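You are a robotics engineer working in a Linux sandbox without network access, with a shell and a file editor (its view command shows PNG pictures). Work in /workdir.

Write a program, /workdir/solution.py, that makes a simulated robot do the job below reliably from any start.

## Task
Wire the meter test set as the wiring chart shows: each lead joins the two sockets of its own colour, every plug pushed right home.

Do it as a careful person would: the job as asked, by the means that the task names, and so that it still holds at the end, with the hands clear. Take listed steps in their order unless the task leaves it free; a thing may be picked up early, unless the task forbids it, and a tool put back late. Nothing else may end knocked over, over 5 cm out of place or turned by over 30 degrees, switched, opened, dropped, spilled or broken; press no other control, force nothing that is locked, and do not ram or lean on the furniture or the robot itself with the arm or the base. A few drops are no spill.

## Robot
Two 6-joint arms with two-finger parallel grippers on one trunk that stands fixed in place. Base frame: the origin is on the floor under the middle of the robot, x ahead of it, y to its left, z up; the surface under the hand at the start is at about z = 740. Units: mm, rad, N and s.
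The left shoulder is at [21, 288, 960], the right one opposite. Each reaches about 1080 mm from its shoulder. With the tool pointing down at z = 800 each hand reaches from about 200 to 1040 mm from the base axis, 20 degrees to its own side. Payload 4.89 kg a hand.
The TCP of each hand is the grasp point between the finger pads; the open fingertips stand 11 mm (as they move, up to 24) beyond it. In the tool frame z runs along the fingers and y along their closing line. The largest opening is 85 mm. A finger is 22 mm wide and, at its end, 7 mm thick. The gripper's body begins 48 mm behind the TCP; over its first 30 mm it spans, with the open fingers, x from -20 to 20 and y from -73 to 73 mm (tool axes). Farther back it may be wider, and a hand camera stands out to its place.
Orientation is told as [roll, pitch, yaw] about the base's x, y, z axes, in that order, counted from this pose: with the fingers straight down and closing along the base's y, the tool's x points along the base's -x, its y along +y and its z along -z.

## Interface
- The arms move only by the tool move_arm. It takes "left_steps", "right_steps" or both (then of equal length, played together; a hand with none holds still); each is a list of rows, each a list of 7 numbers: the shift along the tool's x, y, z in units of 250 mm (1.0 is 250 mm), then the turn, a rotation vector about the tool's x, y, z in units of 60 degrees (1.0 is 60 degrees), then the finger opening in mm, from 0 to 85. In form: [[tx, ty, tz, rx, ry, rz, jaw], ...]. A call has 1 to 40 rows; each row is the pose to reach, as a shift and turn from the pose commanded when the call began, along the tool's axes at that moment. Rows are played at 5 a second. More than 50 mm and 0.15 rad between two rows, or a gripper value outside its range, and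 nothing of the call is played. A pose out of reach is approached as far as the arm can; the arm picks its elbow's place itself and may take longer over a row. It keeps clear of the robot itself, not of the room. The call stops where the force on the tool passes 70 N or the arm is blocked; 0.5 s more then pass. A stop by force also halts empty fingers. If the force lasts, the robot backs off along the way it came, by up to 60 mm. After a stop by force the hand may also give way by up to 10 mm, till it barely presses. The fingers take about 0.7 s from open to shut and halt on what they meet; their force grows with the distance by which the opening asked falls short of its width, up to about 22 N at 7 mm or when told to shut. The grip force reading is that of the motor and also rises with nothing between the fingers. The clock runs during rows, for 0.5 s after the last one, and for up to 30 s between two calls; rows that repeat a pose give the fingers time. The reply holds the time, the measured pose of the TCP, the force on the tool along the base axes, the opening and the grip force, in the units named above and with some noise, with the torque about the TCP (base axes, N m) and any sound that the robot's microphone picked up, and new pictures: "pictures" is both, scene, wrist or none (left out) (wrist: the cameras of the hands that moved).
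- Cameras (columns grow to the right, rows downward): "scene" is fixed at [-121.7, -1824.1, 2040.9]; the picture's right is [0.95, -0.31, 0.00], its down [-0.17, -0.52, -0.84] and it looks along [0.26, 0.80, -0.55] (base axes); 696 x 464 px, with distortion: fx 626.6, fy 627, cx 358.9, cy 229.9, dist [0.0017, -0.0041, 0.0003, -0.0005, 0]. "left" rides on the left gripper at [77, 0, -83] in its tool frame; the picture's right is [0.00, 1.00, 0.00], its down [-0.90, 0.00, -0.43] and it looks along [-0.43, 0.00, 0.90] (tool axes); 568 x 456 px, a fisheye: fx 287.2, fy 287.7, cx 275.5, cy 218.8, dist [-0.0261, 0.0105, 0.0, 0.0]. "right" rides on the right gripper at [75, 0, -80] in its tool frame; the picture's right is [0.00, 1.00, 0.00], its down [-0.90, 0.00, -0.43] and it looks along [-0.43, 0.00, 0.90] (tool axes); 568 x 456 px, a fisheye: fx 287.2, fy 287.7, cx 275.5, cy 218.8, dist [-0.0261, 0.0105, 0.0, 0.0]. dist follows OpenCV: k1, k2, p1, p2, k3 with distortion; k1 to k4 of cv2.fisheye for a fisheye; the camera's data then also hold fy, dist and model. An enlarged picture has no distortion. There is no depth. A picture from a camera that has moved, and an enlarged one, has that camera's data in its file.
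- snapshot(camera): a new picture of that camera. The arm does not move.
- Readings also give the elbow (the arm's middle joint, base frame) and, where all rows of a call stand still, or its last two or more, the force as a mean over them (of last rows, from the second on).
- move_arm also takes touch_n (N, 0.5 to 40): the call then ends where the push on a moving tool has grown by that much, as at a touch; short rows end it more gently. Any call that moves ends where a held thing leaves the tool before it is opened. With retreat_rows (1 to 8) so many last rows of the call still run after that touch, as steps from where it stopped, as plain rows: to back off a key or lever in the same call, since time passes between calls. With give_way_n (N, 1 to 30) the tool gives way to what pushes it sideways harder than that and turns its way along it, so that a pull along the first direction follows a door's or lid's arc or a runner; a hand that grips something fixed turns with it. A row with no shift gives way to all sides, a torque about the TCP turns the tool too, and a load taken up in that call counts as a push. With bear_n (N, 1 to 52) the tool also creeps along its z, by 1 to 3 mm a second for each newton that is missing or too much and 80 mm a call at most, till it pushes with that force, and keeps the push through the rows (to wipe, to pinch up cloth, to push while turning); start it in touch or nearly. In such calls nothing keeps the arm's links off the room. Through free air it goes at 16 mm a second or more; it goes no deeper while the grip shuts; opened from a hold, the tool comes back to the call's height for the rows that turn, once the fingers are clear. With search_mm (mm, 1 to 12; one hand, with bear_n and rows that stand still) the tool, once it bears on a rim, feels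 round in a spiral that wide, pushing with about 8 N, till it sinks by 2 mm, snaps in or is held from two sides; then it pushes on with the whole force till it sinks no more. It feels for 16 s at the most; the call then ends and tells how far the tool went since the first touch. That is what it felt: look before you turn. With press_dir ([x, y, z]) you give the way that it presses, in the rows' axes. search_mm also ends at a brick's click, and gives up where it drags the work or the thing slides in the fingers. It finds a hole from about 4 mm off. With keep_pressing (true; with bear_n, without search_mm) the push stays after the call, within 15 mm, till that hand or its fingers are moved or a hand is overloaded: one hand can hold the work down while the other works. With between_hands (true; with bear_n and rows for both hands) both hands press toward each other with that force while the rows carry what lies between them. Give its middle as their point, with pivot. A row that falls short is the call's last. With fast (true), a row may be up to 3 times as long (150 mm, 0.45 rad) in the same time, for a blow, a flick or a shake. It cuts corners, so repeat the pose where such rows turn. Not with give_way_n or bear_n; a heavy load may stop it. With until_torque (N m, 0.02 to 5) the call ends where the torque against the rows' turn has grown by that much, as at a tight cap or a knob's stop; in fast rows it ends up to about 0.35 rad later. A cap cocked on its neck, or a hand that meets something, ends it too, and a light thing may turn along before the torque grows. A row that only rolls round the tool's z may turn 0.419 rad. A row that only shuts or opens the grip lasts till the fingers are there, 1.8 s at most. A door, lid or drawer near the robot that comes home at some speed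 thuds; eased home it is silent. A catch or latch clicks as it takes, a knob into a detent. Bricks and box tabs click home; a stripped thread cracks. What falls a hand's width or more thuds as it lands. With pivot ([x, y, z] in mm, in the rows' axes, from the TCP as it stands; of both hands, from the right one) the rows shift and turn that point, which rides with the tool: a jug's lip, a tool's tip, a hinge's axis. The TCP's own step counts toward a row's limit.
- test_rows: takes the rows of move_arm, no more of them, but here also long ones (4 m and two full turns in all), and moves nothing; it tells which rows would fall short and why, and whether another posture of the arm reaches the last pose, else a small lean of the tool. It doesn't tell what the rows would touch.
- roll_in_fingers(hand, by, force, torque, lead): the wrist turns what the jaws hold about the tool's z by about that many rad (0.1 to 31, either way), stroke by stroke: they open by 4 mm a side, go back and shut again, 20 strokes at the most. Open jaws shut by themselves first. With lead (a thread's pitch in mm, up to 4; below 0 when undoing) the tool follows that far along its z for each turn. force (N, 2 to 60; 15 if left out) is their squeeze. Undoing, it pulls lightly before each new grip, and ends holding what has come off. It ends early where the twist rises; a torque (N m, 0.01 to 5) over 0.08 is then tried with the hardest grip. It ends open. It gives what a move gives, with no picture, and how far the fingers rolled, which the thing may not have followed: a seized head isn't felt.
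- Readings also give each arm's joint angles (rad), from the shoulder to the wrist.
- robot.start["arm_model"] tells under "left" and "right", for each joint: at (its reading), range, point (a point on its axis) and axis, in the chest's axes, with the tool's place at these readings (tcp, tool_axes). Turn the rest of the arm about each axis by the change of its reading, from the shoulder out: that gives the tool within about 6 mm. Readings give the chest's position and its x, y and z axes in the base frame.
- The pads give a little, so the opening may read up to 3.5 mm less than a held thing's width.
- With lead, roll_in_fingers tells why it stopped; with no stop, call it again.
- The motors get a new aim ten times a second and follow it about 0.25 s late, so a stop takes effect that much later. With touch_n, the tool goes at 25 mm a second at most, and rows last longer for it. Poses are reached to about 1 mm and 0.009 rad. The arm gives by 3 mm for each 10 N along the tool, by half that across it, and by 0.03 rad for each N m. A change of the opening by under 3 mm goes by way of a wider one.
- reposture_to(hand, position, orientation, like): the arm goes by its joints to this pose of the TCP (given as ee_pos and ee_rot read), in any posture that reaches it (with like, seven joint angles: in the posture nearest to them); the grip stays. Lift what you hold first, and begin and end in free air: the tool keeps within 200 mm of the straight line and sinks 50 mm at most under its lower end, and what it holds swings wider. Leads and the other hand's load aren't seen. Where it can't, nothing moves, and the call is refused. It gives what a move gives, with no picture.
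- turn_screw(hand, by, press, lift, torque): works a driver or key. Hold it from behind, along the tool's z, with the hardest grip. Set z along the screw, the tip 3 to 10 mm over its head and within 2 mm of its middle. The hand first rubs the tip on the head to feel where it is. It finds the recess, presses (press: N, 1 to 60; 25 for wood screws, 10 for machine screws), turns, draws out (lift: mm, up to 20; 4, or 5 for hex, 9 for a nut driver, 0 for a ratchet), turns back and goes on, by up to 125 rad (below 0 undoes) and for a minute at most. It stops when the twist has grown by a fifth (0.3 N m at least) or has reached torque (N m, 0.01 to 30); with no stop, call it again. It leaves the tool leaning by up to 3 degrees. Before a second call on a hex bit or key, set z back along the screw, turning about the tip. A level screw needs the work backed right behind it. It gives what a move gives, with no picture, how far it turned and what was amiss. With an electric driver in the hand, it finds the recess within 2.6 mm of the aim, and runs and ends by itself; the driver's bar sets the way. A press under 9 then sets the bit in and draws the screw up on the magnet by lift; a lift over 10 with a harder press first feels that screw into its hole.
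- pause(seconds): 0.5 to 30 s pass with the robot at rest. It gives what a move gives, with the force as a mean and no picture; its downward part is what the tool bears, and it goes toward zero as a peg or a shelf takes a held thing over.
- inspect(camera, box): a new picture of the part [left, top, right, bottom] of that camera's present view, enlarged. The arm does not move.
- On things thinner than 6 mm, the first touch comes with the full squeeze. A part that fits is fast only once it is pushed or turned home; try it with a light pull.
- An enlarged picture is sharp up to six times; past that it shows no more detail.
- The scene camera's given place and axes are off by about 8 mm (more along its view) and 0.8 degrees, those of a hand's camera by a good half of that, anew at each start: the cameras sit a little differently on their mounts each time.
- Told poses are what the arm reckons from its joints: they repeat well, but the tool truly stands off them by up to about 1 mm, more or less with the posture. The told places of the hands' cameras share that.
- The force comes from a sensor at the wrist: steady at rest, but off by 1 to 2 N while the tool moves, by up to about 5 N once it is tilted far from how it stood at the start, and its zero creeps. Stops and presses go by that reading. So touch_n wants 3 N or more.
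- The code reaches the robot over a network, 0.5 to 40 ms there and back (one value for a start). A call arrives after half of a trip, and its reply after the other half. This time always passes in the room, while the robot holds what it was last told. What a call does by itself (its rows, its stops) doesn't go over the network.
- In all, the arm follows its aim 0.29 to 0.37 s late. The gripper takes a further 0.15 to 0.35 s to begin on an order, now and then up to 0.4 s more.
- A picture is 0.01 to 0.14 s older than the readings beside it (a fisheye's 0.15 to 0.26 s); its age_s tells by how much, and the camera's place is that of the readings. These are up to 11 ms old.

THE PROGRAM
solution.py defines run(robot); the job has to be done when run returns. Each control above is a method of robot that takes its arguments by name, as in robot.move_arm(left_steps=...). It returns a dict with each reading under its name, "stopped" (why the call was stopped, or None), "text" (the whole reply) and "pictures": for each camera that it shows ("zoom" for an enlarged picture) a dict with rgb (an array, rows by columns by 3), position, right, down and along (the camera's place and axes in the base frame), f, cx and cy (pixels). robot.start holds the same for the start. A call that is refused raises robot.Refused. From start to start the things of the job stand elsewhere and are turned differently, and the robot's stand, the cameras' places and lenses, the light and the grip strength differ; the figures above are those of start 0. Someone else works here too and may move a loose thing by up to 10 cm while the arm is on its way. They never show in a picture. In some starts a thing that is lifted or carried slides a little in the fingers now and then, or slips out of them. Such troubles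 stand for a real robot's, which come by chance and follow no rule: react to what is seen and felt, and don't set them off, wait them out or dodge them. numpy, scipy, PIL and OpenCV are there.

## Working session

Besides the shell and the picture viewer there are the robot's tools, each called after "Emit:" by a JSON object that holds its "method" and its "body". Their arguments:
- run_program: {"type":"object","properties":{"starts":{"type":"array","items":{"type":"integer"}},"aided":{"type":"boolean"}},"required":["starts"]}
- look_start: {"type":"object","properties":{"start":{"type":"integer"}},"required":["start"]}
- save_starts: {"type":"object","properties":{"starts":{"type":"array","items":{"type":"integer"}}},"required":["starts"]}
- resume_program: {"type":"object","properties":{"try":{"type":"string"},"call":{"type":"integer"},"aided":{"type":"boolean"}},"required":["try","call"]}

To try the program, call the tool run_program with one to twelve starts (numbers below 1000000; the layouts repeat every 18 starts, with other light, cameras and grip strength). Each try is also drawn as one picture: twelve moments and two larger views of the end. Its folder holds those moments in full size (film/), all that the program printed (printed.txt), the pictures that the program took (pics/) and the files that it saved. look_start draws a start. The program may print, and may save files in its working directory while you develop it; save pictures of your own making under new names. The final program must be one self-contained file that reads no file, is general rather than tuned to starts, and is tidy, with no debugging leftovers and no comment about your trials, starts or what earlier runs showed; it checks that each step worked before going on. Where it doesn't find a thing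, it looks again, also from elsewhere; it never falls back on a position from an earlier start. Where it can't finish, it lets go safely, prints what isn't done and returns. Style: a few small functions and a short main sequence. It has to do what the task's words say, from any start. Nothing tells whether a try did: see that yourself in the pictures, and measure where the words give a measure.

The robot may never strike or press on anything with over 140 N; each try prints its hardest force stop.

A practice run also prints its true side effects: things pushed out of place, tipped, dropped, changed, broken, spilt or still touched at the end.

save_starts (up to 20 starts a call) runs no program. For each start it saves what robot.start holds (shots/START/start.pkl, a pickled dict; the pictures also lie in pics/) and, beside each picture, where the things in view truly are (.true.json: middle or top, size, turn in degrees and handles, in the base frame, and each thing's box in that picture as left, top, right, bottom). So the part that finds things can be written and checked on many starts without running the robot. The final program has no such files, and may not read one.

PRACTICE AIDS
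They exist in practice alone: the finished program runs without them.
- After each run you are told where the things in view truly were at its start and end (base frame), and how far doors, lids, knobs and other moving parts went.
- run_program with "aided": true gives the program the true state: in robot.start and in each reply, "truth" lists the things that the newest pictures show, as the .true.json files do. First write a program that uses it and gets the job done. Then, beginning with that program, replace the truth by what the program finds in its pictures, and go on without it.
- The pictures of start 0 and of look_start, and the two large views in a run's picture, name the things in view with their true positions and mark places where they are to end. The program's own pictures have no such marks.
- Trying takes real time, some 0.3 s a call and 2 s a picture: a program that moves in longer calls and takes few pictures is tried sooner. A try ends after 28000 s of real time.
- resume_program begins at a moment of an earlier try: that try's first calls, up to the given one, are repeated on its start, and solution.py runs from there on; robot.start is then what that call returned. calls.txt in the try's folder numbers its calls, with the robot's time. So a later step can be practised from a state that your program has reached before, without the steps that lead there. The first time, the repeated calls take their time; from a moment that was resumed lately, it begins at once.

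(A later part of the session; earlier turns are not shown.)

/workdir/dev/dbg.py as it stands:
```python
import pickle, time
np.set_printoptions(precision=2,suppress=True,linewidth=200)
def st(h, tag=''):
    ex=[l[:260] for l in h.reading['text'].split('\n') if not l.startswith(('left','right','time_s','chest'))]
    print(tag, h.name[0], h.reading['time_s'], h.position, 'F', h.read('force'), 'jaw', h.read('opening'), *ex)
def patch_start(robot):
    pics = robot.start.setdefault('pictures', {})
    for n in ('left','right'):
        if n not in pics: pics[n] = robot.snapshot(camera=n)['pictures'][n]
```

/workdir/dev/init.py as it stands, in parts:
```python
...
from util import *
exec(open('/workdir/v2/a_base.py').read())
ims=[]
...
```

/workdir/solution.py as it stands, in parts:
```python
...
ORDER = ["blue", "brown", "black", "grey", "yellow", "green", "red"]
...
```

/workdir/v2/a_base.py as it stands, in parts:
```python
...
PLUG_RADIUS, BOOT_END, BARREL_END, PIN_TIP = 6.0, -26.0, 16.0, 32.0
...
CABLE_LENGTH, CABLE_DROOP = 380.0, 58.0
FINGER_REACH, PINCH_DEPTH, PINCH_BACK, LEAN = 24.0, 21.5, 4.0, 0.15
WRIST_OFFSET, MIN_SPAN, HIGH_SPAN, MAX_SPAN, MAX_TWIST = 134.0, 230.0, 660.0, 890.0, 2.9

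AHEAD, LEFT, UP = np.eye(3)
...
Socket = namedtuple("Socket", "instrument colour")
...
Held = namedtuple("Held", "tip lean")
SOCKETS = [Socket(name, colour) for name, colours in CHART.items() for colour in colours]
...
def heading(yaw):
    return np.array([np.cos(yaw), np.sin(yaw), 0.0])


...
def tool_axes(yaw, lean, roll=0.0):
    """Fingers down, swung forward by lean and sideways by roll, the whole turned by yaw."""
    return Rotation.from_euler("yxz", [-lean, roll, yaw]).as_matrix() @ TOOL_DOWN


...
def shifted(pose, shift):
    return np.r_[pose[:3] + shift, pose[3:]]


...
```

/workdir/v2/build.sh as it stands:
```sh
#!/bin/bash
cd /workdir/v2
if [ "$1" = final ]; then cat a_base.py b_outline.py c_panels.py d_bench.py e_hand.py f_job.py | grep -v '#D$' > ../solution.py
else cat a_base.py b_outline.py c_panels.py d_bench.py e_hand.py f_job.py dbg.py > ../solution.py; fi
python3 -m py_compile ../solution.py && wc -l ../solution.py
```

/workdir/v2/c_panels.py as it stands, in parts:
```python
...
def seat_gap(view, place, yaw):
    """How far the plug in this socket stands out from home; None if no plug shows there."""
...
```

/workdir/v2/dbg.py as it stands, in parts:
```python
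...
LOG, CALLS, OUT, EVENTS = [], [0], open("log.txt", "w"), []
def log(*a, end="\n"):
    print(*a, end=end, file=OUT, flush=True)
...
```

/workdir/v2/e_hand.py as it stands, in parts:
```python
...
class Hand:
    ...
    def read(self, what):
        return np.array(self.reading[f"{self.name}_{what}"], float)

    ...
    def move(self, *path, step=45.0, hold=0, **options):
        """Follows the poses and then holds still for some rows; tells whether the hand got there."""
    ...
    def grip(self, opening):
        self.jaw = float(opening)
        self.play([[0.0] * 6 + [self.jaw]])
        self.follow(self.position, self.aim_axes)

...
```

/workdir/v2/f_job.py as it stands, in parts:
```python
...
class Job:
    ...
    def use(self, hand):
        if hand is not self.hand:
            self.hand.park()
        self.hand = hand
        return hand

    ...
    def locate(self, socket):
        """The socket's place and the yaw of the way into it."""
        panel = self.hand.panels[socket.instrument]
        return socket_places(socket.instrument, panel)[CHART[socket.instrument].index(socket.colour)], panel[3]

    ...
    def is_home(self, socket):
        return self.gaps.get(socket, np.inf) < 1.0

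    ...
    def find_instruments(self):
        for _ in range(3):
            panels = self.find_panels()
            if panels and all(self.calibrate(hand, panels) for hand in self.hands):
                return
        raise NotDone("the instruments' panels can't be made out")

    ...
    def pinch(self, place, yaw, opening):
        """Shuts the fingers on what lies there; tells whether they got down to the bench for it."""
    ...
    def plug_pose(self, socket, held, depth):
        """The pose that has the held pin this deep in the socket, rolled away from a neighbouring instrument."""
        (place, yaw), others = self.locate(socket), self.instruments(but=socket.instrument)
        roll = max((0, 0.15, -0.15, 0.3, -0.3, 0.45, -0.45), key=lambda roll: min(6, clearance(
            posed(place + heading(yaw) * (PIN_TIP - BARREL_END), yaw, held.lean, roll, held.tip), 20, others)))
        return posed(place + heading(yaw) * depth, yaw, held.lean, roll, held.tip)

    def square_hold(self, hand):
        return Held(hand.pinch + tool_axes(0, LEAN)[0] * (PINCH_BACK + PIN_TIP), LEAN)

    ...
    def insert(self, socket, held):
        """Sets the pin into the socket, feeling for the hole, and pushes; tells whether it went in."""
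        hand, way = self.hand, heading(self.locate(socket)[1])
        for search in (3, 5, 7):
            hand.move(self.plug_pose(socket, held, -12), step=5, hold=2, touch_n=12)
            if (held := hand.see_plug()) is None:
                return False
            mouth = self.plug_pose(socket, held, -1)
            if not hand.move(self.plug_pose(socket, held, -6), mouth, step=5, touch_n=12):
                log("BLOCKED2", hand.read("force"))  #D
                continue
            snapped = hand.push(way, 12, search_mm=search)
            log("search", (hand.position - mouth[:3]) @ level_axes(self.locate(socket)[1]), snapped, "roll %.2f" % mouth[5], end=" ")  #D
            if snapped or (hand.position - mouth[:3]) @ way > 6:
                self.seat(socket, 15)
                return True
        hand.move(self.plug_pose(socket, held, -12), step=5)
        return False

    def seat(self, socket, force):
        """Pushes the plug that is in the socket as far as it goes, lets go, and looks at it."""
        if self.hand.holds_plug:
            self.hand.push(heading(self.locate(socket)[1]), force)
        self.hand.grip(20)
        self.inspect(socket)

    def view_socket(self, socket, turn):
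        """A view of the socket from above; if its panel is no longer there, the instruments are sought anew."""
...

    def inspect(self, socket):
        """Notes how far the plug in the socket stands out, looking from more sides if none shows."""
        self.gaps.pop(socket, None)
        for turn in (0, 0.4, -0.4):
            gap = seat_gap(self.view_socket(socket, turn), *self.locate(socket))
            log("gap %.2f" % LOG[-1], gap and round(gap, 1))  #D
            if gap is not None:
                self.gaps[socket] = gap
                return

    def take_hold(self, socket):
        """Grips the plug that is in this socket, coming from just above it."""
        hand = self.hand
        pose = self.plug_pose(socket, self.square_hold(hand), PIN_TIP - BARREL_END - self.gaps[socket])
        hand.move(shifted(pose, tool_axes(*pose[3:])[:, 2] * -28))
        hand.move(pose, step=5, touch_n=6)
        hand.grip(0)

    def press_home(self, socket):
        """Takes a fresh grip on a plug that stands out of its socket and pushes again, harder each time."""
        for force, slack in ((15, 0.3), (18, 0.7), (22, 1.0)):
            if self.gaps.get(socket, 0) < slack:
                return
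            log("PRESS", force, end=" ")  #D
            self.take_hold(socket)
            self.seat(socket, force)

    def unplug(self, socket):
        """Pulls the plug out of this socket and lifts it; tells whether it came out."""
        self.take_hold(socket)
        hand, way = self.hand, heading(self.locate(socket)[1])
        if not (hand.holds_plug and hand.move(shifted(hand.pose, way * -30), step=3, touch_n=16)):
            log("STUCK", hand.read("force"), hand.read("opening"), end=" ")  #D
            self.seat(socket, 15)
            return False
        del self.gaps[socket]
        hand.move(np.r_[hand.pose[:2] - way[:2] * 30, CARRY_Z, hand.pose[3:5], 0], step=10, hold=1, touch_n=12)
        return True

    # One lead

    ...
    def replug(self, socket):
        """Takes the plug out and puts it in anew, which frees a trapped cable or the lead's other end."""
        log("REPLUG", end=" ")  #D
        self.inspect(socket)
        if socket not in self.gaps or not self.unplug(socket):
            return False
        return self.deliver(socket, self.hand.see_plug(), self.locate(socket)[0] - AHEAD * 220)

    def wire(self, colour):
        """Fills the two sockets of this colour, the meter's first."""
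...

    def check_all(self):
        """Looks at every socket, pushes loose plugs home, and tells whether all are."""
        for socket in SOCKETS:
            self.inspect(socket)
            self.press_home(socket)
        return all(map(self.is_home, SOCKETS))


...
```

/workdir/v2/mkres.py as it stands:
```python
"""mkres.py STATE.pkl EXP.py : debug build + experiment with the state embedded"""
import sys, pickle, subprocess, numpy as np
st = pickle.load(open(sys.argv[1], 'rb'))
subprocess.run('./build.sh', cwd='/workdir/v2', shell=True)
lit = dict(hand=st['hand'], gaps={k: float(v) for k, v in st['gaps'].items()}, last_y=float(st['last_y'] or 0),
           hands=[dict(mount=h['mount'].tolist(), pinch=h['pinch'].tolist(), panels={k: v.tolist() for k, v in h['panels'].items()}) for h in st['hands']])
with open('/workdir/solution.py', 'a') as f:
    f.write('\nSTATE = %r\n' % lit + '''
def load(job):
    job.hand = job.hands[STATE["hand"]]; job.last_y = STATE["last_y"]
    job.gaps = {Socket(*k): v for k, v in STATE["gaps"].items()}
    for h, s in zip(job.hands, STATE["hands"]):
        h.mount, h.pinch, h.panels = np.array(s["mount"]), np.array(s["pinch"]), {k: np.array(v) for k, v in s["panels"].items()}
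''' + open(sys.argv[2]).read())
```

View /workdir/v/m.png

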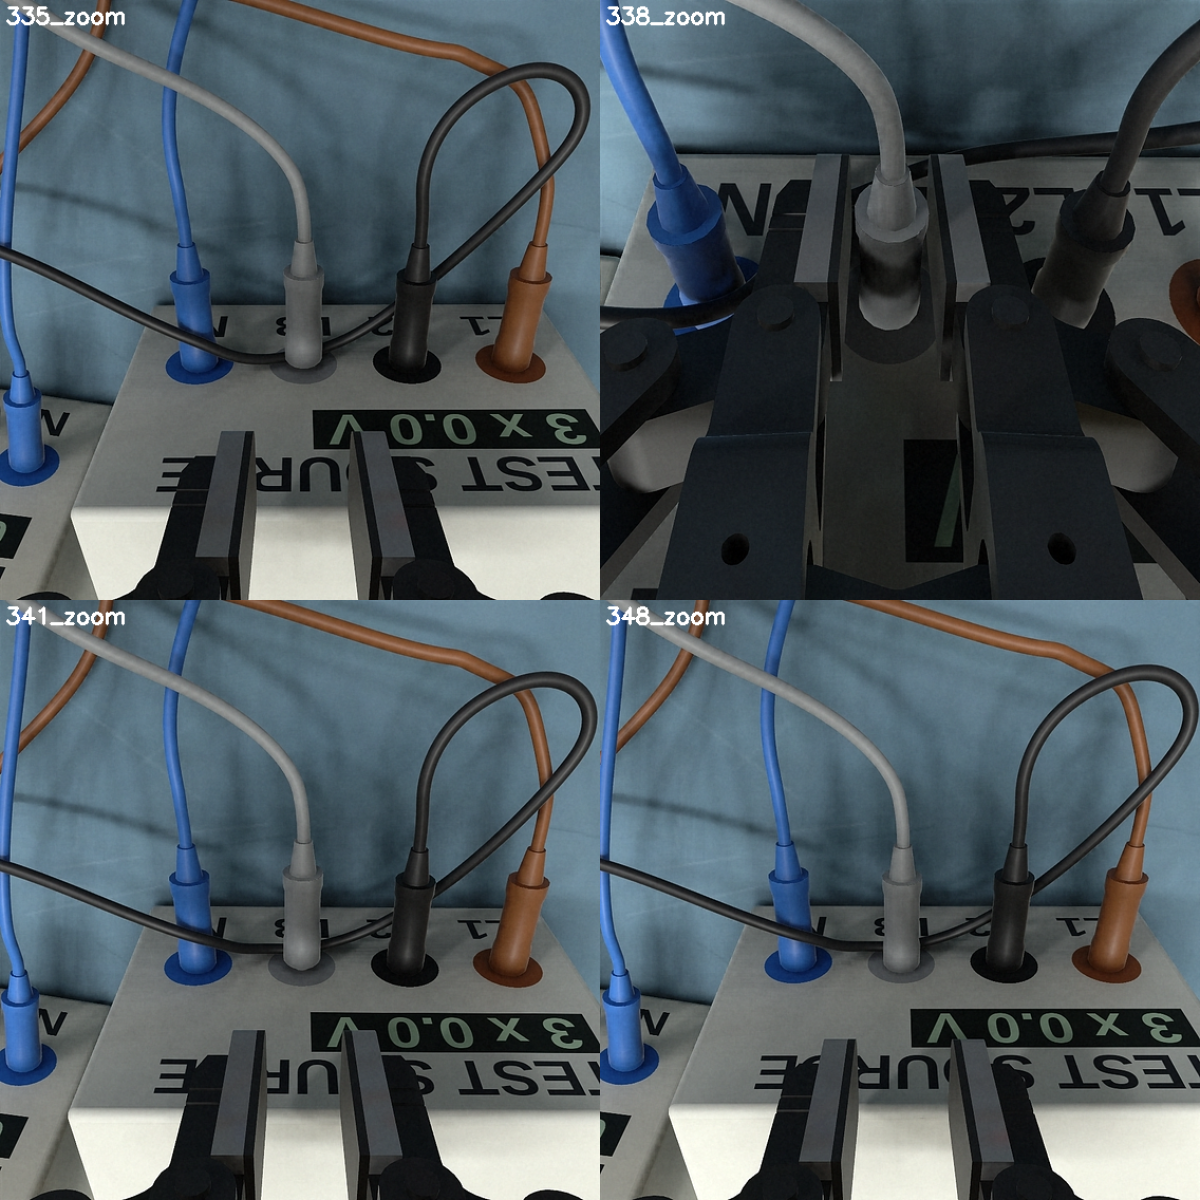

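```bash
cd /workdir/v2 && grep -c "PRESS 1[58] \[T\]\|PRESS 22 \[T\]" ../runs/01[0-6]_*/log.txt | grep -v ":0"; grep -c PRESS ../runs/01[0-6]_*/log.txt | grep -v ":0" | tr '\n' ' '; python3 - <<'E'
p='f_job.py'; s=open(p).read()
def rep(a,b):
    global s
    assert s.count(a)==1,a
    s=s.replace(a,b)
rep("self.gaps.get(socket, np.inf) < 1.0","self.gaps.get(socket, np.inf) < HOME_GAP")
rep('''            mouth = self.plug_pose(socket, held, -1)
            if not hand.move(self.plug_pose(socket, held, -6), mouth, step=5, touch_n=12):
''','''            mouth = self.plug_pose(socket, held, -1)
            # A later attempt comes down along the panel, so that any cable lying there ends up under the pin.
            near = shifted(mouth, UP * 13 - way if self.failures else way * -5)
            if not hand.move(near, mouth, step=5, touch_n=12):
''')
a=s.index('    def inspect('); b=s.index('    def unplug(')
s=s[:a]+'''    def inspect(self, socket):
        """Notes how far the plug in the socket stands out, looking from more sides unless it is plainly home."""
        self.gaps.pop(socket, None)
        seen = []
        for turn in (0, 0.4, -0.4):
            gap = seat_gap(self.view_socket(socket, turn), *self.locate(socket))
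            log("gap %.2f" % LOG[-1], gap and round(gap, 1))  #D
            if gap is not None:
                seen.append(gap)
                self.gaps[socket] = np.median(seen)
                if self.gaps[socket] < SNUG_GAP:
                    return

    def take_hold(self, socket):
        """Grips the plug that is in this socket, unless the fingers meet something on their way down to it."""
        hand = self.hand
        pose = self.plug_pose(socket, self.square_hold(hand), PIN_TIP - BARREL_END - self.gaps[socket])
        if hand.move(shifted(pose, tool_axes(*pose[3:])[:, 2] * -28)) and hand.move(pose, step=5, touch_n=6):
            hand.grip(0)

    def comb(self, socket):
        """Strokes the fingertips down the panel beside the plug, which frees a cable caught under its pin."""
        hand, way = self.hand, heading(self.locate(socket)[1])
        pose = self.plug_pose(socket, Held(np.array([-FINGER_WIDTH / 2, hand.pinch[1], FINGER_REACH]), 0.3), -1.5)
        up, hand.jaw = np.cross(way, tool_axes(*pose[3:])[:, 1]), 17.0
        if hand.move(shifted(pose, up * 35 - way * 10), step=10, touch_n=6):
            hand.move(shifted(pose, up * 20), shifted(pose, up * -16), step=4, touch_n=7)
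            log("COMB", hand.position - pose[:3], hand.read("force"), end=" ")  #D
            hand.move(shifted(hand.pose, way * -15), step=4, touch_n=6)
        hand.grip(20)
        self.inspect(socket)

    def press_home(self, socket):
        """Takes a fresh grip on a plug that stands out of its socket and pushes again, harder each time."""
        for force, slack in ((15, SNUG_GAP), (17, HOME_GAP), (20, HOME_GAP)):
            if force > 15 and self.gaps.get(socket, 0) >= slack:
                self.comb(socket)
            if self.gaps.get(socket, 0) >= slack:
                log("PRESS", force, end=" ")  #D
                self.take_hold(socket)
                self.seat(socket, force)

'''+s[b:]
rep('''        """Looks at every socket, pushes loose plugs home, and tells whether all are."""
        for socket in SOCKETS:
            self.inspect(socket)
            self.press_home(socket)
        return all(map(self.is_home, SOCKETS))
''','''        """Looks at every socket and pushes loose plugs home; tells whether all were home without that."""
        sound = True
        for socket in SOCKETS:
            self.inspect(socket)
            if not self.is_home(socket):
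                sound = False
                self.press_home(socket)
        return sound
''')
open(p,'w').write(s)
p='a_base.py'; s=open(p).read()
rep('''FINGER_REACH, PINCH_DEPTH, PINCH_BACK, LEAN = 24.0, 21.5, 4.0, 0.15
''','''# A plug is pushed again if it seems to stand out by SNUG_GAP, and is not home if by HOME_GAP.
SNUG_GAP, HOME_GAP = 0.3, 0.8
FINGER_WIDTH, FINGER_REACH, PINCH_DEPTH, PINCH_BACK, LEAN = 22.0, 24.0, 21.5, 4.0, 0.15
''')
open(p,'w').write(s)
E
cat > x1.py <<'E'
def RESUME(job):
    load(job); hand = job.hand
    socket = Socket("source", "grey")
    job.inspect(socket); job.failures = 1
    print(job.replug(socket))
    for s in (Socket("meter", "blue"), Socket("source", "brown"), Socket("source", "blue")):
        job.use(job.hands[0]); job.inspect(s); job.comb(s)
    for s in list(job.gaps): job.inspect(s)
    print(open("log.txt").read()); job.gaps = 0
E
python3 mkres.py ../runs/016_start29/state245.pkl x1.py
```

```text
../runs/016_start29/log.txt:1
../runs/010_start0/log.txt:2 ../runs/010_start13/log.txt:2 ../runs/010_start5/log.txt:1 ../runs/011_start1/log.txt:4 ../runs/011_start3/log.txt:1 ../runs/011_start4/log.txt:4 ../runs/011_start6/log.txt:1 ../runs/011_start9/log.txt:6 ../runs/012_start11/log.txt:1 ../runs/012_start15/log.txt:1 ../runs/012_start16/log.txt:5 ../runs/013_start16/log.txt:2 ../runs/014_start19/log.txt:1 ../runs/014_start34/log.txt:6 ../runs/015_start27/log.txt:1 ../runs/015_start31/log.txt:1 ../runs/016_start21/log.txt:2 ../runs/016_start29/log.txt:37 ../runs/016_start33/log.txt:1 ../runs/016_start37/log.txt:1 1041 ../solution.py
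```

Emit:
{"method": "resume_program", "body": {"try": "016_start29", "call": 287}}

```text
start 29: the program ran to its end; ended at 855 s after 124 calls; force stops 0; side effects: none; picture: runs/020_start29/film.png
truly, at the start (base frame, mm): brown test lead middle [450.0, -150.0, 743.0]; brown test plug middle [435.0, -29.0, 746.0], turned 0.0 degrees; brown test plug middle [475.0, -29.0, 746.0], turned 0.0 degrees; black test lead middle [383.0, -150.0, 744.0]; black test plug middle [367.0, -29.0, 746.0], turned 0.0 degrees; black test plug middle [408.0, -29.0, 746.0], turned 0.0 degrees; grey test lead middle [339.0, -442.0, 744.0]; grey test plug middle [460.0, -431.0, 746.0], turned -94.0 degrees; grey test plug middle [458.0, -472.0, 746.0], turned -94.0 degrees; blue test lead middle [483.0, 201.0, 743.0]; blue test plug middle [463.0, 321.0, 746.0], turned 1.0 degrees; blue test plug middle [503.0, 322.0, 746.0], turned 1.0 degrees; red test lead middle [397.0, 187.0, 743.0]; red test plug middle [389.0, 309.0, 746.0], turned -4.0 degrees; red test plug middle [428.0, 306.0, 746.0], turned -4.0 degrees; yellow test lead middle [320.0, -143.0, 743.0]
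truly, at the end (base frame, mm): brown test lead middle [474.0, 79.0, 764.0]; brown test plug middle [596.0, 2.0, 782.0], turned -93.0 degrees; brown test plug middle [528.0, 196.0, 782.0], turned -81.0 degrees; black test lead middle [510.0, 103.0, 778.0]; black test plug middle [594.0, -32.0, 782.0], turned -95.0 degrees; black test plug middle [533.0, 162.0, 782.0], turned -82.0 degrees; grey test lead middle [475.0, 20.0, 770.0]; grey test plug middle [592.0, -66.0, 782.0], turned -93.0 degrees; grey test plug middle [538.0, 128.0, 782.0], turned -82.0 degrees; blue test lead middle [456.0, 59.0, 761.0]; blue test plug middle [543.0, 94.0, 782.0], turned -80.0 degrees; blue test plug middle [597.0, 36.0, 782.0], turned -93.0 degrees; red test lead middle [397.0, 187.0, 743.0]; red test plug middle [389.0, 309.0, 746.0], turned -4.0 degrees; red test plug middle [428.0, 306.0, 746.0], turned -4.0 degrees; yellow test lead middle [317.0, -143.0, 743.0]
True
panel 0.66 [-0.6  0.4  0.6] gap 0.58 2.4
panel 0.65 [ 0.4  0.5 -0.1] gap 0.63 2.1
panel 0.63 [-0.1 -0.6 -0. ] gap 0.64 1.9
REPLUG panel 0.64 [0.3 0.2 0.1] gap 0.60 2.1
panel 0.67 [-0.1  0.4  0. ] gap 0.63 1.9
panel 0.65 [-0.1 -0.5 -0. ] gap 0.61 1.9
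held 0.65 [ 0.9 -0.3 -0.4] p2 jaw 11.5 [-0.5 -0.7 -0.2]
  -> source panel 0.60 [ 0.2  0.3 -0. ] held 0.67 [ 1.9  0.2 -0.9] p2 jaw 11.5 [-1.2 -0.3  0.7]
search [17.9  0.9  0.7] False roll 0.00 panel 0.67 [-0.3 -0.2 -0. ] gap 0.54 2.4
panel 0.66 [ 0.1  0.3 -0. ] gap 0.66 2.4
panel 0.63 [-0.1 -0.6 -0. ] gap 0.63 2.3
PRESS 15 panel 0.68 [0.2 0.2 0.1] gap 0.54 2.5
panel 0.67 [-0.3  0.3  0. ] gap 0.67 2.4
panel 0.63 [-0.1 -0.2 -0.1] gap 0.60 2.2
[T] COMB [ 0.5  0.  -4.1] [-1.5  0.3  0.7] panel 0.73 [ 0.1  0.2 -0. ] gap 0.58 2.5
panel 0.72 [ 0.1 -0.1  0. ] gap 0.68 2.4
panel 0.71 [-0.3 -0.5 -0. ] gap 0.60 2.4
PRESS 17 [snap] panel 0.72 [0.6 0.4 0. ] gap 0.56 -0.5
panel 0.74 [ 0.3  0.  -0. ] gap 0.67 0.9
panel 0.73 [-0.6 -0.1  0. ] gap 0.63 0.7
panel 0.74 [0.9 0.1 0.1] gap 0.66 0.9
COMB [ -0.1   6.5 -13.4] [ 0.1 -0.7  2.2] panel 0.75 [-0.7  0.2 -0.1] gap 0.65 0.9
panel 0.74 [-0.4 -0.2 -0. ] gap 0.63 0.7
panel 0.75 [1.  0.3 0.1] gap 0.64 1.0
panel 0.71 [-0.1 -0.3  0.1] gap 0.62 -0.1
COMB [ -0.2   0.6 -15.6] [-0.2  0.8 -0.7] panel 0.73 [ 0.3 -0.1  0.1] gap 0.58 0.0
panel 0.72 [-0.2 -0.2 -0.2] gap 0.62 0.1
COMB [  0.2   0.3 -15.8] [0.3 1.9 1. ] panel 0.72 [-0.1  0.  -0. ] gap 0.65 0.4
panel 0.71 [-0.2  0.  -0.1] gap 0.62 0.2
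panel 0.74 [-0.7 -0.2 -0.1] gap 0.55 0.3
panel 0.74 [-0.  -0.4 -0. ] gap 0.60 0.2
panel 0.78 [0.5 0.5 0.1] gap 0.56 0.2
panel 0.71 [0.1 0.2 0.1] gap 0.50 -0.3
panel 0.81 [-0.3 -0.3  0. ] gap 0.59 0.1
panel 0.72 [-0.2 -0.2 -0.1] gap 0.52 -0.7
panel 0.74 [0.4 0.1 0.1] gap 0.66 0.9
panel 0.73 [-1.  -0.3 -0.3] gap 0.66 0.7
panel 0.75 [0.9 0.2 0.3] gap 0.67 0.8
panel 0.73 [0.3 0.  0.1] gap 0.61 -0.0
panel 0.72 [-0.2 -0.4  0. ] gap 0.61 0.5
panel 0.73 [ 0.2  0.1 -0.2] gap 0.63 0.2
panel 0.72 [-0.1  0.2  0.2] gap 0.63 0.4

0
```

```bash
cd /workdir/v2 && python3 - <<'E'
p='f_job.py'; s=open(p).read()
def rep(a,b):
    global s
    assert s.count(a)==1,a
    s=s.replace(a,b)
rep("shifted(pose, up * -16), step=4, touch_n=7)","shifted(pose, up * -16), step=4, touch_n=9)")
rep('''    def check_all(self):
        """Looks at every socket and pushes loose plugs home; tells whether all were home without that."""
        sound = True
        for socket in SOCKETS:
            self.inspect(socket)
            if not self.is_home(socket):
''','''    def check_all(self, slack):
        """Looks at every socket and pushes plugs home that stand out by this much; tells whether all was sound."""
        sound = True
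        for socket in SOCKETS:
            self.inspect(socket)
            if self.gaps.get(socket, np.inf) >= slack:
''')
rep('''        for _ in range(3):
            for colour in ORDER:
                job.wire(colour)
            if job.check_all():
''','''        for slack in (SNUG_GAP, HOME_GAP, HOME_GAP):
            for colour in ORDER:
                job.wire(colour)
            if job.check_all(slack):
''')
open(p,'w').write(s)
E
./build.sh final && awk 'length>120{print FILENAME": "FNR": "length}' ../solution.py; ./build.sh; cp ../solution.py keep_021.py
```

```text
963 ../solution.py
1041 ../solution.py
```

Emit:
{"method": "run_program", "body": {"starts": [38,39,41,42,43,44,45,46,47,48,49,50]}}

```text
start 38: the program ran to its end; ended at 1084 s after 414 calls; force stops 0; side effects: none; picture: runs/021_start38/film.png
truly, at the start (base frame, mm): brown test lead middle [450.0, -150.0, 743.0]; brown test plug middle [435.0, -29.0, 746.0], turned 0.0 degrees; brown test plug middle [475.0, -29.0, 746.0], turned 0.0 degrees; black test lead middle [383.0, -150.0, 744.0]; black test plug middle [367.0, -29.0, 746.0], turned 0.0 degrees; black test plug middle [407.0, -29.0, 746.0], turned 0.0 degrees; grey test lead middle [321.0, -395.0, 743.0]; grey test plug middle [435.0, -437.0, 746.0], turned -118.0 degrees; grey test plug middle [416.0, -473.0, 746.0], turned -118.0 degrees; blue test lead middle [510.0, 192.0, 744.0]; blue test plug middle [469.0, 307.0, 746.0], turned 11.0 degrees; blue test plug middle [508.0, 315.0, 746.0], turned 11.0 degrees; red test lead middle [404.0, 166.0, 743.0]; red test plug middle [370.0, 283.0, 746.0], turned 8.0 degrees; red test plug middle [410.0, 288.0, 746.0], turned 8.0 degrees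; yellow test lead middle [330.0, -77.0, 743.0]
truly, at the end (base frame, mm): brown test lead middle [478.0, 105.0, 759.0]; brown test plug middle [594.0, 211.0, 782.0], turned -87.0 degrees; brown test plug middle [568.0, 3.0, 782.0], turned -90.0 degrees; black test lead middle [529.0, 85.0, 774.0]; black test plug middle [596.0, 177.0, 782.0], turned -87.0 degrees; black test plug middle [568.0, -31.0, 782.0], turned -90.0 degrees; grey test lead middle [487.0, 43.0, 773.0]; grey test plug middle [568.0, -65.0, 782.0], turned -90.0 degrees; grey test plug middle [598.0, 143.0, 782.0], turned -87.0 degrees; blue test lead middle [473.0, 83.0, 774.0]; blue test plug middle [600.0, 109.0, 782.0], turned 93.0 degrees; blue test plug middle [568.0, 37.0, 782.0], turned -90.0 degrees; red test lead middle [473.0, -178.0, 765.0]; red test plug middle [567.0, -265.0, 782.0], turned -98.0 degrees; red test plug middle [568.0, -99.0, 782.0], turned -90.0 degrees; yellow test lead middle [475.0, -224.0, 763.0]
retries: blue brown

start 39: the program ran to its end; ended at 983 s after 376 calls; force stops 0; side effects: none; picture: runs/021_start39/film.png
truly, at the start (base frame, mm): brown test lead middle [448.0, -148.0, 744.0]; brown test plug middle [437.0, -27.0, 746.0], turned -3.0 degrees; brown test plug middle [478.0, -28.0, 746.0], turned -3.0 degrees; black test lead middle [383.0, -150.0, 744.0]; black test plug middle [367.0, -29.0, 746.0], turned 0.0 degrees; black test plug middle [408.0, -29.0, 746.0], turned 0.0 degrees; grey test lead middle [295.0, -457.0, 743.0]; grey test plug middle [412.0, -423.0, 746.0], turned -82.0 degrees; grey test plug middle [417.0, -463.0, 746.0], turned -82.0 degrees; blue test lead middle [499.0, 149.0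, 743.0]; blue test plug middle [454.0, 262.0, 746.0], turned 14.0 degrees; blue test plug middle [493.0, 272.0, 746.0], turned 14.0 degrees; red test lead middle [442.0, 78.0, 743.0]; red test plug middle [370.0, 176.0, 746.0], turned 28.0 degrees; red test plug middle [406.0, 195.0, 746.0], turned 28.0 degrees; yellow test lead middle [317.0, -162.0, 743.0]
truly, at the end (base frame, mm): brown test lead middle [457.0, 100.0, 761.0]; brown test plug middle [549.0, 220.0, 782.0], turned -84.0 degrees; brown test plug middle [576.0, 4.0, 782.0], turned -91.0 degrees; black test lead middle [458.0, 71.0, 762.0]; black test plug middle [553.0, 186.0, 782.0], turned -84.0 degrees; black test plug middle [576.0, -30.0, 782.0], turned -91.0 degrees; grey test lead middle [489.0, 50.0, 772.0]; grey test plug middle [556.0, 152.0, 782.0], turned -83.0 degrees; grey test plug middle [575.0, -64.0, 782.0], turned -91.0 degrees; blue test lead middle [473.0, 113.0, 761.0]; blue test plug middle [576.0, 38.0, 782.0], turned -91.0 degrees; blue test plug middle [560.0, 118.0, 782.0], turned -84.0 degrees; red test lead middle [480.0, -195.0, 768.0]; red test plug middle [568.0, -280.0, 782.0], turned -91.0 degrees; red test plug middle [575.0, -98.0, 782.0], turned -91.0 degrees; yellow test lead middle [486.0, -238.0, 765.0]
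retries:

start 41: the program ran to its end; ended at 1036 s after 407 calls; force stops 0; side effects: none; picture: runs/021_start41/film.png
truly, at the start (base frame, mm): brown test lead middle [651.0, -6.0, 743.0]; brown test plug middle [636.0, 115.0, 746.0], turned 0.0 degrees; brown test plug middle [676.0, 115.0, 746.0], turned 0.0 degrees; black test lead middle [583.0, 0.0, 744.0]; black test plug middle [567.0, 121.0, 746.0], turned 0.0 degrees; black test plug middle [607.0, 121.0, 746.0], turned 0.0 degrees; grey test lead middle [530.0, -228.0, 743.0]; grey test plug middle [644.0, -270.0, 746.0], turned -118.0 degrees; grey test plug middle [625.0, -306.0, 746.0], turned -119.0 degrees; blue test lead middle [714.0, 349.0, 743.0]; blue test plug middle [654.0, 456.0, 746.0], turned 20.0 degrees; blue test plug middle [692.0, 470.0, 746.0], turned 20.0 degrees; red test lead middle [586.0, 319.0, 743.0]; red test plug middle [568.0, 440.0, 746.0], turned 1.0 degrees; red test plug middle [608.0, 440.0, 746.0], turned 0.0 degrees; yellow test lead middle [517.0, 0.0, 743.0]
truly, at the end (base frame, mm): brown test lead middle [645.0, 250.0, 764.0]; brown test plug middle [731.0, 360.0, 782.0], turned -90.0 degrees; brown test plug middle [774.0, 161.0, 782.0], turned -97.0 degrees; black test lead middle [643.0, 221.0, 761.0]; black test plug middle [732.0, 326.0, 782.0], turned -90.0 degrees; black test plug middle [770.0, 127.0, 782.0], turned -97.0 degrees; grey test lead middle [661.0, 194.0, 769.0]; grey test plug middle [766.0, 94.0, 782.0], turned -97.0 degrees; grey test plug middle [732.0, 292.0, 782.0], turned -92.0 degrees; blue test lead middle [646.0, 247.0, 758.0]; blue test plug middle [778.0, 195.0, 782.0], turned 83.0 degrees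; blue test plug middle [732.0, 258.0, 782.0], turned -90.0 degrees; red test lead middle [673.0, -32.0, 767.0]; red test plug middle [768.0, -130.0, 782.0], turned -91.0 degrees; red test plug middle [762.0, 60.0, 782.0], turned -97.0 degrees; yellow test lead middle [666.0, -80.0, 755.0]
retries: grey

start 42: the program ran to its end; ended at 1135 s after 440 calls; force stops 0; side effects: none; picture: runs/021_start42/film.png
truly, at the start (base frame, mm): brown test lead middle [550.0, -50.0, 743.0]; brown test plug middle [535.0, 71.0, 746.0], turned 0.0 degrees; brown test plug middle [575.0, 71.0, 746.0], turned 0.0 degrees; black test lead middle [482.0, -50.0, 743.0]; black test plug middle [467.0, 71.0, 746.0], turned 0.0 degrees; black test plug middle [507.0, 71.0, 746.0], turned 0.0 degrees; grey test lead middle [416.0, -370.0, 744.0]; grey test plug middle [531.0, -328.0, 746.0], turned -78.0 degrees; grey test plug middle [539.0, -367.0, 746.0], turned -78.0 degrees; blue test lead middle [579.0, 304.0, 743.0]; blue test plug middle [542.0, 420.0, 746.0], turned 10.0 degrees; blue test plug middle [581.0, 427.0, 746.0], turned 10.0 degrees; red test lead middle [517.0, 200.0, 745.0]; red test plug middle [492.0, 320.0, 746.0], turned 2.0 degrees; red test plug middle [513.0, 319.0, 746.0], turned 9.0 degrees; yellow test lead middle [413.0, -99.0, 743.0]
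truly, at the end (base frame, mm): brown test lead middle [620.0, 228.0, 771.0]; brown test plug middle [668.0, 316.0, 782.0], turned -90.0 degrees; brown test plug middle [698.0, 111.0, 782.0], turned -97.0 degrees; black test lead middle [610.0, 195.0, 768.0]; black test plug middle [668.0, 282.0, 782.0], turned -90.0 degrees; black test plug middle [693.0, 77.0, 782.0], turned -98.0 degrees; grey test lead middle [594.0, 156.0, 770.0]; grey test plug middle [668.0, 248.0, 782.0], turned -89.0 degrees; grey test plug middle [688.0, 44.0, 782.0], turned -98.0 degrees; blue test lead middle [574.0, 155.0, 758.0]; blue test plug middle [668.0, 214.0, 782.0], turned -89.0 degrees; blue test plug middle [702.0, 145.0, 782.0], turned -97.0 degrees; red test lead middle [582.0, -68.0, 772.0]; red test plug middle [684.0, 10.0, 782.0], turned -98.0 degrees; red test plug middle [668.0, -180.0, 782.0], turned 89.0 degrees; yellow test lead middle [583.0, -112.0, 760.0]
retries: brown red

start 43: the program ran to its end; ended at 1078 s after 421 calls; force stops 0; side effects: none; picture: runs/021_start43/film.png
truly, at the start (base frame, mm): brown test lead middle [458.0, -178.0, 743.0]; brown test plug middle [438.0, -58.0, 746.0], turned 2.0 degrees; brown test plug middle [477.0, -57.0, 746.0], turned 2.0 degrees; black test lead middle [383.0, -150.0, 743.0]; black test plug middle [367.0, -29.0, 746.0], turned 0.0 degrees; black test plug middle [407.0, -29.0, 746.0], turned 0.0 degrees; grey test lead middle [309.0, -462.0, 743.0]; grey test plug middle [427.0, -433.0, 746.0], turned -84.0 degrees; grey test plug middle [431.0, -473.0, 746.0], turned -84.0 degrees; blue test lead middle [394.0, 97.0, 744.0]; blue test plug middle [446.0, 207.0, 746.0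], turned -35.0 degrees; blue test plug middle [474.0, 188.0, 750.0], turned -22.0 degrees; red test lead middle [455.0, 162.0, 744.0]; red test plug middle [415.0, 278.0, 746.0], turned 10.0 degrees; red test plug middle [456.0, 285.0, 746.0], turned 10.0 degrees; yellow test lead middle [262.0, -245.0, 742.0]
truly, at the end (base frame, mm): brown test lead middle [455.0, 90.0, 761.0]; brown test plug middle [550.0, 200.0, 782.0], turned -88.0 degrees; brown test plug middle [576.0, -5.0, 782.0], turned -91.0 degrees; black test lead middle [485.0, 78.0, 772.0]; black test plug middle [551.0, 166.0, 782.0], turned 92.0 degrees; black test plug middle [575.0, -39.0, 782.0], turned -92.0 degrees; grey test lead middle [479.0, 34.0, 773.0]; grey test plug middle [553.0, 132.0, 782.0], turned -86.0 degrees; grey test plug middle [574.0, -73.0, 782.0], turned -91.0 degrees; blue test lead middle [476.0, 90.0, 762.0]; blue test plug middle [554.0, 98.0, 782.0], turned -89.0 degrees; blue test plug middle [576.0, 29.0, 782.0], turned -89.0 degrees; red test lead middle [477.0, -205.0, 773.0]; red test plug middle [573.0, -107.0, 782.0], turned 89.0 degrees; red test plug middle [568.0, -280.0, 782.0], turned 89.0 degrees; yellow test lead middle [469.0, -235.0, 766.0]
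retries: blue blue green

start 44: the program ran to its end; ended at 1001 s after 390 calls; force stops 0; side effects: none; picture: runs/021_start44/film.png
truly, at the start (base frame, mm): brown test lead middle [450.0, -150.0, 743.0]; brown test plug middle [435.0, -29.0, 746.0], turned 0.0 degrees; brown test plug middle [475.0, -29.0, 746.0], turned 0.0 degrees; black test lead middle [383.0, -150.0, 744.0]; black test plug middle [367.0, -29.0, 746.0], turned 0.0 degrees; black test plug middle [408.0, -29.0, 746.0], turned 0.0 degrees; grey test lead middle [341.0, -415.0, 744.0]; grey test plug middle [461.0, -436.0, 746.0], turned -108.0 degrees; grey test plug middle [448.0, -474.0, 746.0], turned -108.0 degrees; blue test lead middle [480.0, 181.0, 744.0]; blue test plug middle [453.0, 300.0, 746.0], turned 4.0 degrees; blue test plug middle [493.0, 303.0, 746.0], turned 4.0 degrees; red test lead middle [344.0, 102.0, 743.0]; red test plug middle [372.0, 221.0, 746.0], turned -22.0 degrees; red test plug middle [410.0, 206.0, 746.0], turned -22.0 degrees; yellow test lead middle [321.0, -150.0, 743.0]
truly, at the end (base frame, mm): brown test lead middle [489.0, 122.0, 764.0]; brown test plug middle [606.0, 224.0, 782.0], turned -94.0 degrees; brown test plug middle [582.0, 6.0, 782.0], turned -87.0 degrees; black test lead middle [540.0, 96.0, 774.0]; black test plug middle [604.0, 191.0, 782.0], turned -95.0 degrees; black test plug middle [584.0, -28.0, 782.0], turned -87.0 degrees; grey test lead middle [498.0, 50.0, 771.0]; grey test plug middle [586.0, -62.0, 782.0], turned -87.0 degrees; grey test plug middle [601.0, 157.0, 782.0], turned -95.0 degrees; blue test lead middle [475.0, 91.0, 758.0]; blue test plug middle [599.0, 123.0,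 782.0], turned -94.0 degrees; blue test plug middle [580.0, 40.0, 782.0], turned -87.0 degrees; red test lead middle [485.0, -190.0, 770.0]; red test plug middle [568.0, -282.0, 782.0], turned -90.0 degrees; red test plug middle [588.0, -96.0, 782.0], turned -87.0 degrees; yellow test lead middle [493.0, -241.0, 767.0]
retries: green

start 45: the program ran to its end; ended at 1009 s after 386 calls; force stops 0; side effects: none; picture: runs/021_start45/film.png
truly, at the start (base frame, mm): brown test lead middle [600.0, -100.0, 743.0]; brown test plug middle [585.0, 21.0, 746.0], turned 0.0 degrees; brown test plug middle [625.0, 21.0, 746.0], turned 0.0 degrees; black test lead middle [533.0, -100.0, 744.0]; black test plug middle [517.0, 21.0, 746.0], turned 0.0 degrees; black test plug middle [558.0, 21.0, 746.0], turned 0.0 degrees; grey test lead middle [504.0, -364.0, 743.0]; grey test plug middle [622.0, -396.0, 746.0], turned -113.0 degrees; grey test plug middle [606.0, -432.0, 746.0], turned -113.0 degrees; blue test lead middle [550.0, 128.0, 743.0]; blue test plug middle [576.0, 238.0, 746.0], turned -21.0 degrees; blue test plug middle [624.0, 237.0, 746.0], turned -23.0 degrees; red test lead middle [615.0, 261.0, 743.0]; red test plug middle [590.0, 382.0, 746.0], turned 3.0 degrees; red test plug middle [630.0, 382.0, 746.0], turned 1.0 degrees; yellow test lead middle [470.0, -120.0, 743.0]
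truly, at the end (base frame, mm): brown test lead middle [629.0, 147.0, 761.0]; brown test plug middle [731.0, 259.0, 782.0], turned -88.0 degrees; brown test plug middle [740.0, 49.0, 782.0], turned -89.0 degrees; black test lead middle [630.0, 115.0, 762.0]; black test plug middle [733.0, 225.0, 782.0], turned -88.0 degrees; black test plug middle [741.0, 15.0, 782.0], turned -89.0 degrees; grey test lead middle [641.0, 80.0, 771.0]; grey test plug middle [742.0, -19.0, 782.0], turned -89.0 degrees; grey test plug middle [734.0, 191.0, 782.0], turned -89.0 degrees; blue test lead middle [637.0, 148.0, 761.0]; blue test plug middle [739.0, 83.0, 782.0], turned -89.0 degrees; blue test plug middle [735.0, 157.0, 782.0], turned -88.0 degrees; red test lead middle [635.0, -139.0, 766.0]; red test plug middle [718.0, -230.0, 782.0], turned -110.0 degrees; red test plug middle [743.0, -53.0, 782.0], turned -89.0 degrees; yellow test lead middle [646.0, -197.0, 766.0]
retries:

start 46: the program ran to its end; ended at 974 s after 386 calls; force stops 0; side effects: none; picture: runs/021_start46/film.png
truly, at the start (base frame, mm): brown test lead middle [453.0, -150.0, 743.0]; brown test plug middle [435.0, -29.0, 746.0], turned 0.0 degrees; brown test plug middle [475.0, -29.0, 746.0], turned 0.0 degrees; black test lead middle [385.0, -150.0, 743.0]; black test plug middle [367.0, -29.0, 746.0], turned 0.0 degrees; black test plug middle [407.0, -29.0, 746.0], turned 0.0 degrees; grey test lead middle [399.0, -403.0, 744.0]; grey test plug middle [519.0, -427.0, 746.0], turned -110.0 degrees; grey test plug middle [505.0, -465.0, 746.0], turned -110.0 degrees; blue test lead middle [406.0, 104.0, 744.0]; blue test plug middle [389.0, 222.0, 746.0], turned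 -2.0 degrees; blue test plug middle [439.0, 227.0, 746.0], turned -7.0 degrees; red test lead middle [451.0, 195.0, 744.0]; red test plug middle [398.0, 306.0, 746.0], turned 16.0 degrees; red test plug middle [436.0, 317.0, 746.0], turned 17.0 degrees; yellow test lead middle [308.0, -69.0, 743.0]
truly, at the end (base frame, mm): brown test lead middle [495.0, 120.0, 762.0]; brown test plug middle [597.0, 223.0, 782.0], turned -94.0 degrees; brown test plug middle [603.0, 10.0, 782.0], turned -98.0 degrees; black test lead middle [490.0, 87.0, 761.0]; black test plug middle [595.0, 189.0, 782.0], turned -94.0 degrees; black test plug middle [598.0, -24.0, 782.0], turned -98.0 degrees; grey test lead middle [496.0, 53.0, 772.0]; grey test plug middle [593.0, -57.0, 782.0], turned -99.0 degrees; grey test plug middle [592.0, 155.0, 782.0], turned -94.0 degrees; blue test lead middle [509.0, 129.0, 761.0]; blue test plug middle [608.0, 44.0, 782.0], turned -99.0 degrees; blue test plug middle [590.0, 121.0, 782.0], turned -94.0 degrees; red test lead middle [481.0, -178.0, 769.0]; red test plug middle [568.0, -280.0, 782.0], turned -91.0 degrees; red test plug middle [588.0, -91.0, 782.0], turned -99.0 degrees; yellow test lead middle [491.0, -231.0, 768.0]
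retries:

start 47: the program ran to its end; ended at 1016 s after 395 calls; force stops 0; side effects: none; picture: runs/021_start47/film.png
truly, at the start (base frame, mm): brown test lead middle [450.0, -150.0, 743.0]; brown test plug middle [435.0, -29.0, 746.0], turned 0.0 degrees; brown test plug middle [475.0, -29.0, 746.0], turned 0.0 degrees; black test lead middle [383.0, -150.0, 744.0]; black test plug middle [367.0, -29.0, 746.0], turned 0.0 degrees; black test plug middle [408.0, -29.0, 746.0], turned 0.0 degrees; grey test lead middle [339.0, -442.0, 744.0]; grey test plug middle [460.0, -431.0, 746.0], turned -94.0 degrees; grey test plug middle [458.0, -472.0, 746.0], turned -94.0 degrees; blue test lead middle [483.0, 201.0, 743.0]; blue test plug middle [463.0, 321.0, 746.0], turned 1.0 degrees; blue test plug middle [503.0, 322.0, 746.0], turned 1.0 degrees; red test lead middle [397.0, 187.0, 743.0]; red test plug middle [389.0, 309.0, 746.0], turned -4.0 degrees; red test plug middle [428.0, 306.0, 746.0], turned -4.0 degrees; yellow test lead middle [320.0, -143.0, 743.0]
truly, at the end (base frame, mm): brown test lead middle [456.0, 79.0, 762.0]; brown test plug middle [528.0, 196.0, 782.0], turned -82.0 degrees; brown test plug middle [596.0, 2.0, 782.0], turned -93.0 degrees; black test lead middle [513.0, 99.0, 771.0]; black test plug middle [594.0, -32.0, 782.0], turned -93.0 degrees; black test plug middle [533.0, 162.0, 782.0], turned -83.0 degrees; grey test lead middle [474.0, 23.0, 770.0]; grey test plug middle [592.0, -66.0, 782.0], turned -93.0 degrees; grey test plug middle [538.0, 129.0, 782.0], turned -82.0 degrees; blue test lead middle [459.0, 44.0, 757.0]; blue test plug middle [543.0, 95.0, 782.0], turned -81.0 degrees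; blue test plug middle [598.0, 36.0, 782.0], turned -92.0 degrees; red test lead middle [487.0, -183.0, 766.0]; red test plug middle [568.0, -280.0, 782.0], turned -91.0 degrees; red test plug middle [590.0, -100.0, 782.0], turned -93.0 degrees; yellow test lead middle [487.0, -223.0, 764.0]
retries:

start 48: the program ran to its end; ended at 1023 s after 386 calls; force stops 0; side effects: none; picture: runs/021_start48/film.png
truly, at the start (base frame, mm): brown test lead middle [601.0, -100.0, 743.0]; brown test plug middle [585.0, 21.0, 746.0], turned 1.0 degrees; brown test plug middle [625.0, 21.0, 746.0], turned 0.0 degrees; black test lead middle [535.0, -101.0, 743.0]; black test plug middle [517.0, 21.0, 746.0], turned 0.0 degrees; black test plug middle [561.0, 19.0, 748.0], turned 8.0 degrees; grey test lead middle [507.0, -405.0, 744.0]; grey test plug middle [628.0, -395.0, 746.0], turned -94.0 degrees; grey test plug middle [625.0, -435.0, 746.0], turned -94.0 degrees; blue test lead middle [565.0, 111.0, 743.0]; blue test plug middle [544.0, 233.0, 746.0], turned 0.0 degrees; blue test plug middle [584.0, 233.0, 746.0], turned -179.0 degrees; red test lead middle [608.0, 260.0, 747.0]; red test plug middle [555.0, 370.0, 746.0], turned 19.0 degrees; red test plug middle [593.0, 383.0, 746.0], turned 19.0 degrees; yellow test lead middle [453.0, -126.0, 743.0]
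truly, at the end (base frame, mm): brown test lead middle [617.0, 157.0, 761.0]; brown test plug middle [730.0, 264.0, 782.0], turned -85.0 degrees; brown test plug middle [718.0, 53.0, 782.0], turned -90.0 degrees; black test lead middle [618.0, 128.0, 762.0]; black test plug middle [733.0, 230.0, 782.0], turned -85.0 degrees; black test plug middle [718.0, 19.0, 782.0], turned -90.0 degrees; grey test lead middle [629.0, 90.0, 771.0]; grey test plug middle [718.0, -15.0, 782.0], turned -90.0 degrees; grey test plug middle [736.0, 197.0, 782.0], turned -86.0 degrees; blue test lead middle [624.0, 150.0, 761.0]; blue test plug middle [718.0, 87.0, 782.0], turned -88.0 degrees; blue test plug middle [738.0, 163.0, 782.0], turned -85.0 degrees; red test lead middle [623.0, -142.0, 764.0]; red test plug middle [716.0, -234.0, 782.0], turned -87.0 degrees; red test plug middle [718.0, -49.0, 782.0], turned -90.0 degrees; yellow test lead middle [620.0, -194.0, 756.0]
retries:

start 49: the program ran to its end; ended at 1049 s after 439 calls; force stops 0; side effects: none; picture: runs/021_start49/film.png
truly, at the start (base frame, mm): brown test lead middle [442.0, -201.0, 743.0]; brown test plug middle [439.0, -78.0, 746.0], turned -7.0 degrees; brown test plug middle [480.0, -83.0, 746.0], turned -7.0 degrees; black test lead middle [428.0, -84.0, 744.0]; black test plug middle [439.0, 39.0, 746.0], turned -13.0 degrees; black test plug middle [472.0, 29.0, 746.0], turned -9.0 degrees; grey test lead middle [284.0, -419.0, 742.0]; grey test plug middle [406.0, -413.0, 746.0], turned -95.0 degrees; grey test plug middle [402.0, -453.0, 746.0], turned -95.0 degrees; blue test lead middle [499.0, 71.0, 744.0]; blue test plug middle [443.0, 181.0, 746.0], turned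 16.0 degrees; blue test plug middle [481.0, 192.0, 746.0], turned 16.0 degrees; red test lead middle [436.0, 208.0, 743.0]; red test plug middle [389.0, 321.0, 746.0], turned 14.0 degrees; red test plug middle [428.0, 330.0, 746.0], turned 14.0 degrees; yellow test lead middle [322.0, -110.0, 743.0]
truly, at the end (base frame, mm): brown test lead middle [468.0, 109.0, 760.0]; brown test plug middle [564.0, 217.0, 782.0], turned -88.0 degrees; brown test plug middle [588.0, 12.0, 782.0], turned -95.0 degrees; black test lead middle [469.0, 73.0, 759.0]; black test plug middle [565.0, 183.0, 782.0], turned -88.0 degrees; black test plug middle [586.0, -22.0, 782.0], turned -95.0 degrees; grey test lead middle [479.0, 43.0, 772.0]; grey test plug middle [583.0, -56.0, 782.0], turned -95.0 degrees; grey test plug middle [567.0, 149.0, 782.0], turned -89.0 degrees; blue test lead middle [481.0, 114.0, 760.0]; blue test plug middle [591.0, 46.0, 782.0], turned 78.0 degrees; blue test plug middle [568.0, 115.0, 782.0], turned -87.0 degrees; red test lead middle [486.0, -179.0, 765.0]; red test plug middle [579.0, -270.0, 782.0], turned -92.0 degrees; red test plug middle [580.0, -90.0, 782.0], turned -95.0 degrees; yellow test lead middle [494.0, -230.0, 766.0]
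retries: black

start 50: the program ran to its end; ended at 1060 s after 396 calls; force stops 0; side effects: none; picture: runs/021_start50/film.png
truly, at the start (base frame, mm): brown test lead middle [446.0, -146.0, 743.0]; brown test plug middle [437.0, -24.0, 746.0], turned -3.0 degrees; brown test plug middle [477.0, -26.0, 746.0], turned -3.0 degrees; black test lead middle [378.0, -162.0, 744.0]; black test plug middle [367.0, -40.0, 746.0], turned -2.0 degrees; black test plug middle [408.0, -42.0, 746.0], turned -2.0 degrees; grey test lead middle [397.0, -482.0, 744.0]; grey test plug middle [505.0, -424.0, 746.0], turned -70.0 degrees; grey test plug middle [518.0, -461.0, 746.0], turned -70.0 degrees; blue test lead middle [441.0, 137.0, 744.0]; blue test plug middle [453.0, 258.0, 746.0], turned -14.0 degrees; blue test plug middle [493.0, 248.0, 746.0], turned -14.0 degrees; red test lead middle [396.0, 156.0, 743.0]; red test plug middle [369.0, 275.0, 746.0], turned 5.0 degrees; red test plug middle [410.0, 278.0, 746.0], turned 5.0 degrees; yellow test lead middle [317.0, -150.0, 743.0]
truly, at the end (base frame, mm): brown test lead middle [478.0, 112.0, 762.0]; brown test plug middle [593.0, 219.0, 782.0], turned -81.0 degrees; brown test plug middle [578.0, 10.0, 782.0], turned -89.0 degrees; black test lead middle [480.0, 81.0, 763.0]; black test plug middle [599.0, 185.0, 782.0], turned -81.0 degrees; black test plug middle [578.0, -24.0, 782.0], turned -89.0 degrees; grey test lead middle [514.0, 54.0, 774.0]; grey test plug middle [604.0, 152.0, 782.0], turned -81.0 degrees; grey test plug middle [578.0, -58.0, 782.0], turned -90.0 degrees; blue test lead middle [479.0, 91.0, 759.0]; blue test plug middle [609.0, 118.0, 782.0],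 turned -81.0 degrees; blue test plug middle [577.0, 44.0, 782.0], turned -89.0 degrees; red test lead middle [481.0, -185.0, 768.0]; red test plug middle [565.0, -258.0, 782.0], turned -95.0 degrees; red test plug middle [579.0, -92.0, 782.0], turned -89.0 degrees; yellow test lead middle [484.0, -228.0, 765.0]
retries: grey
```

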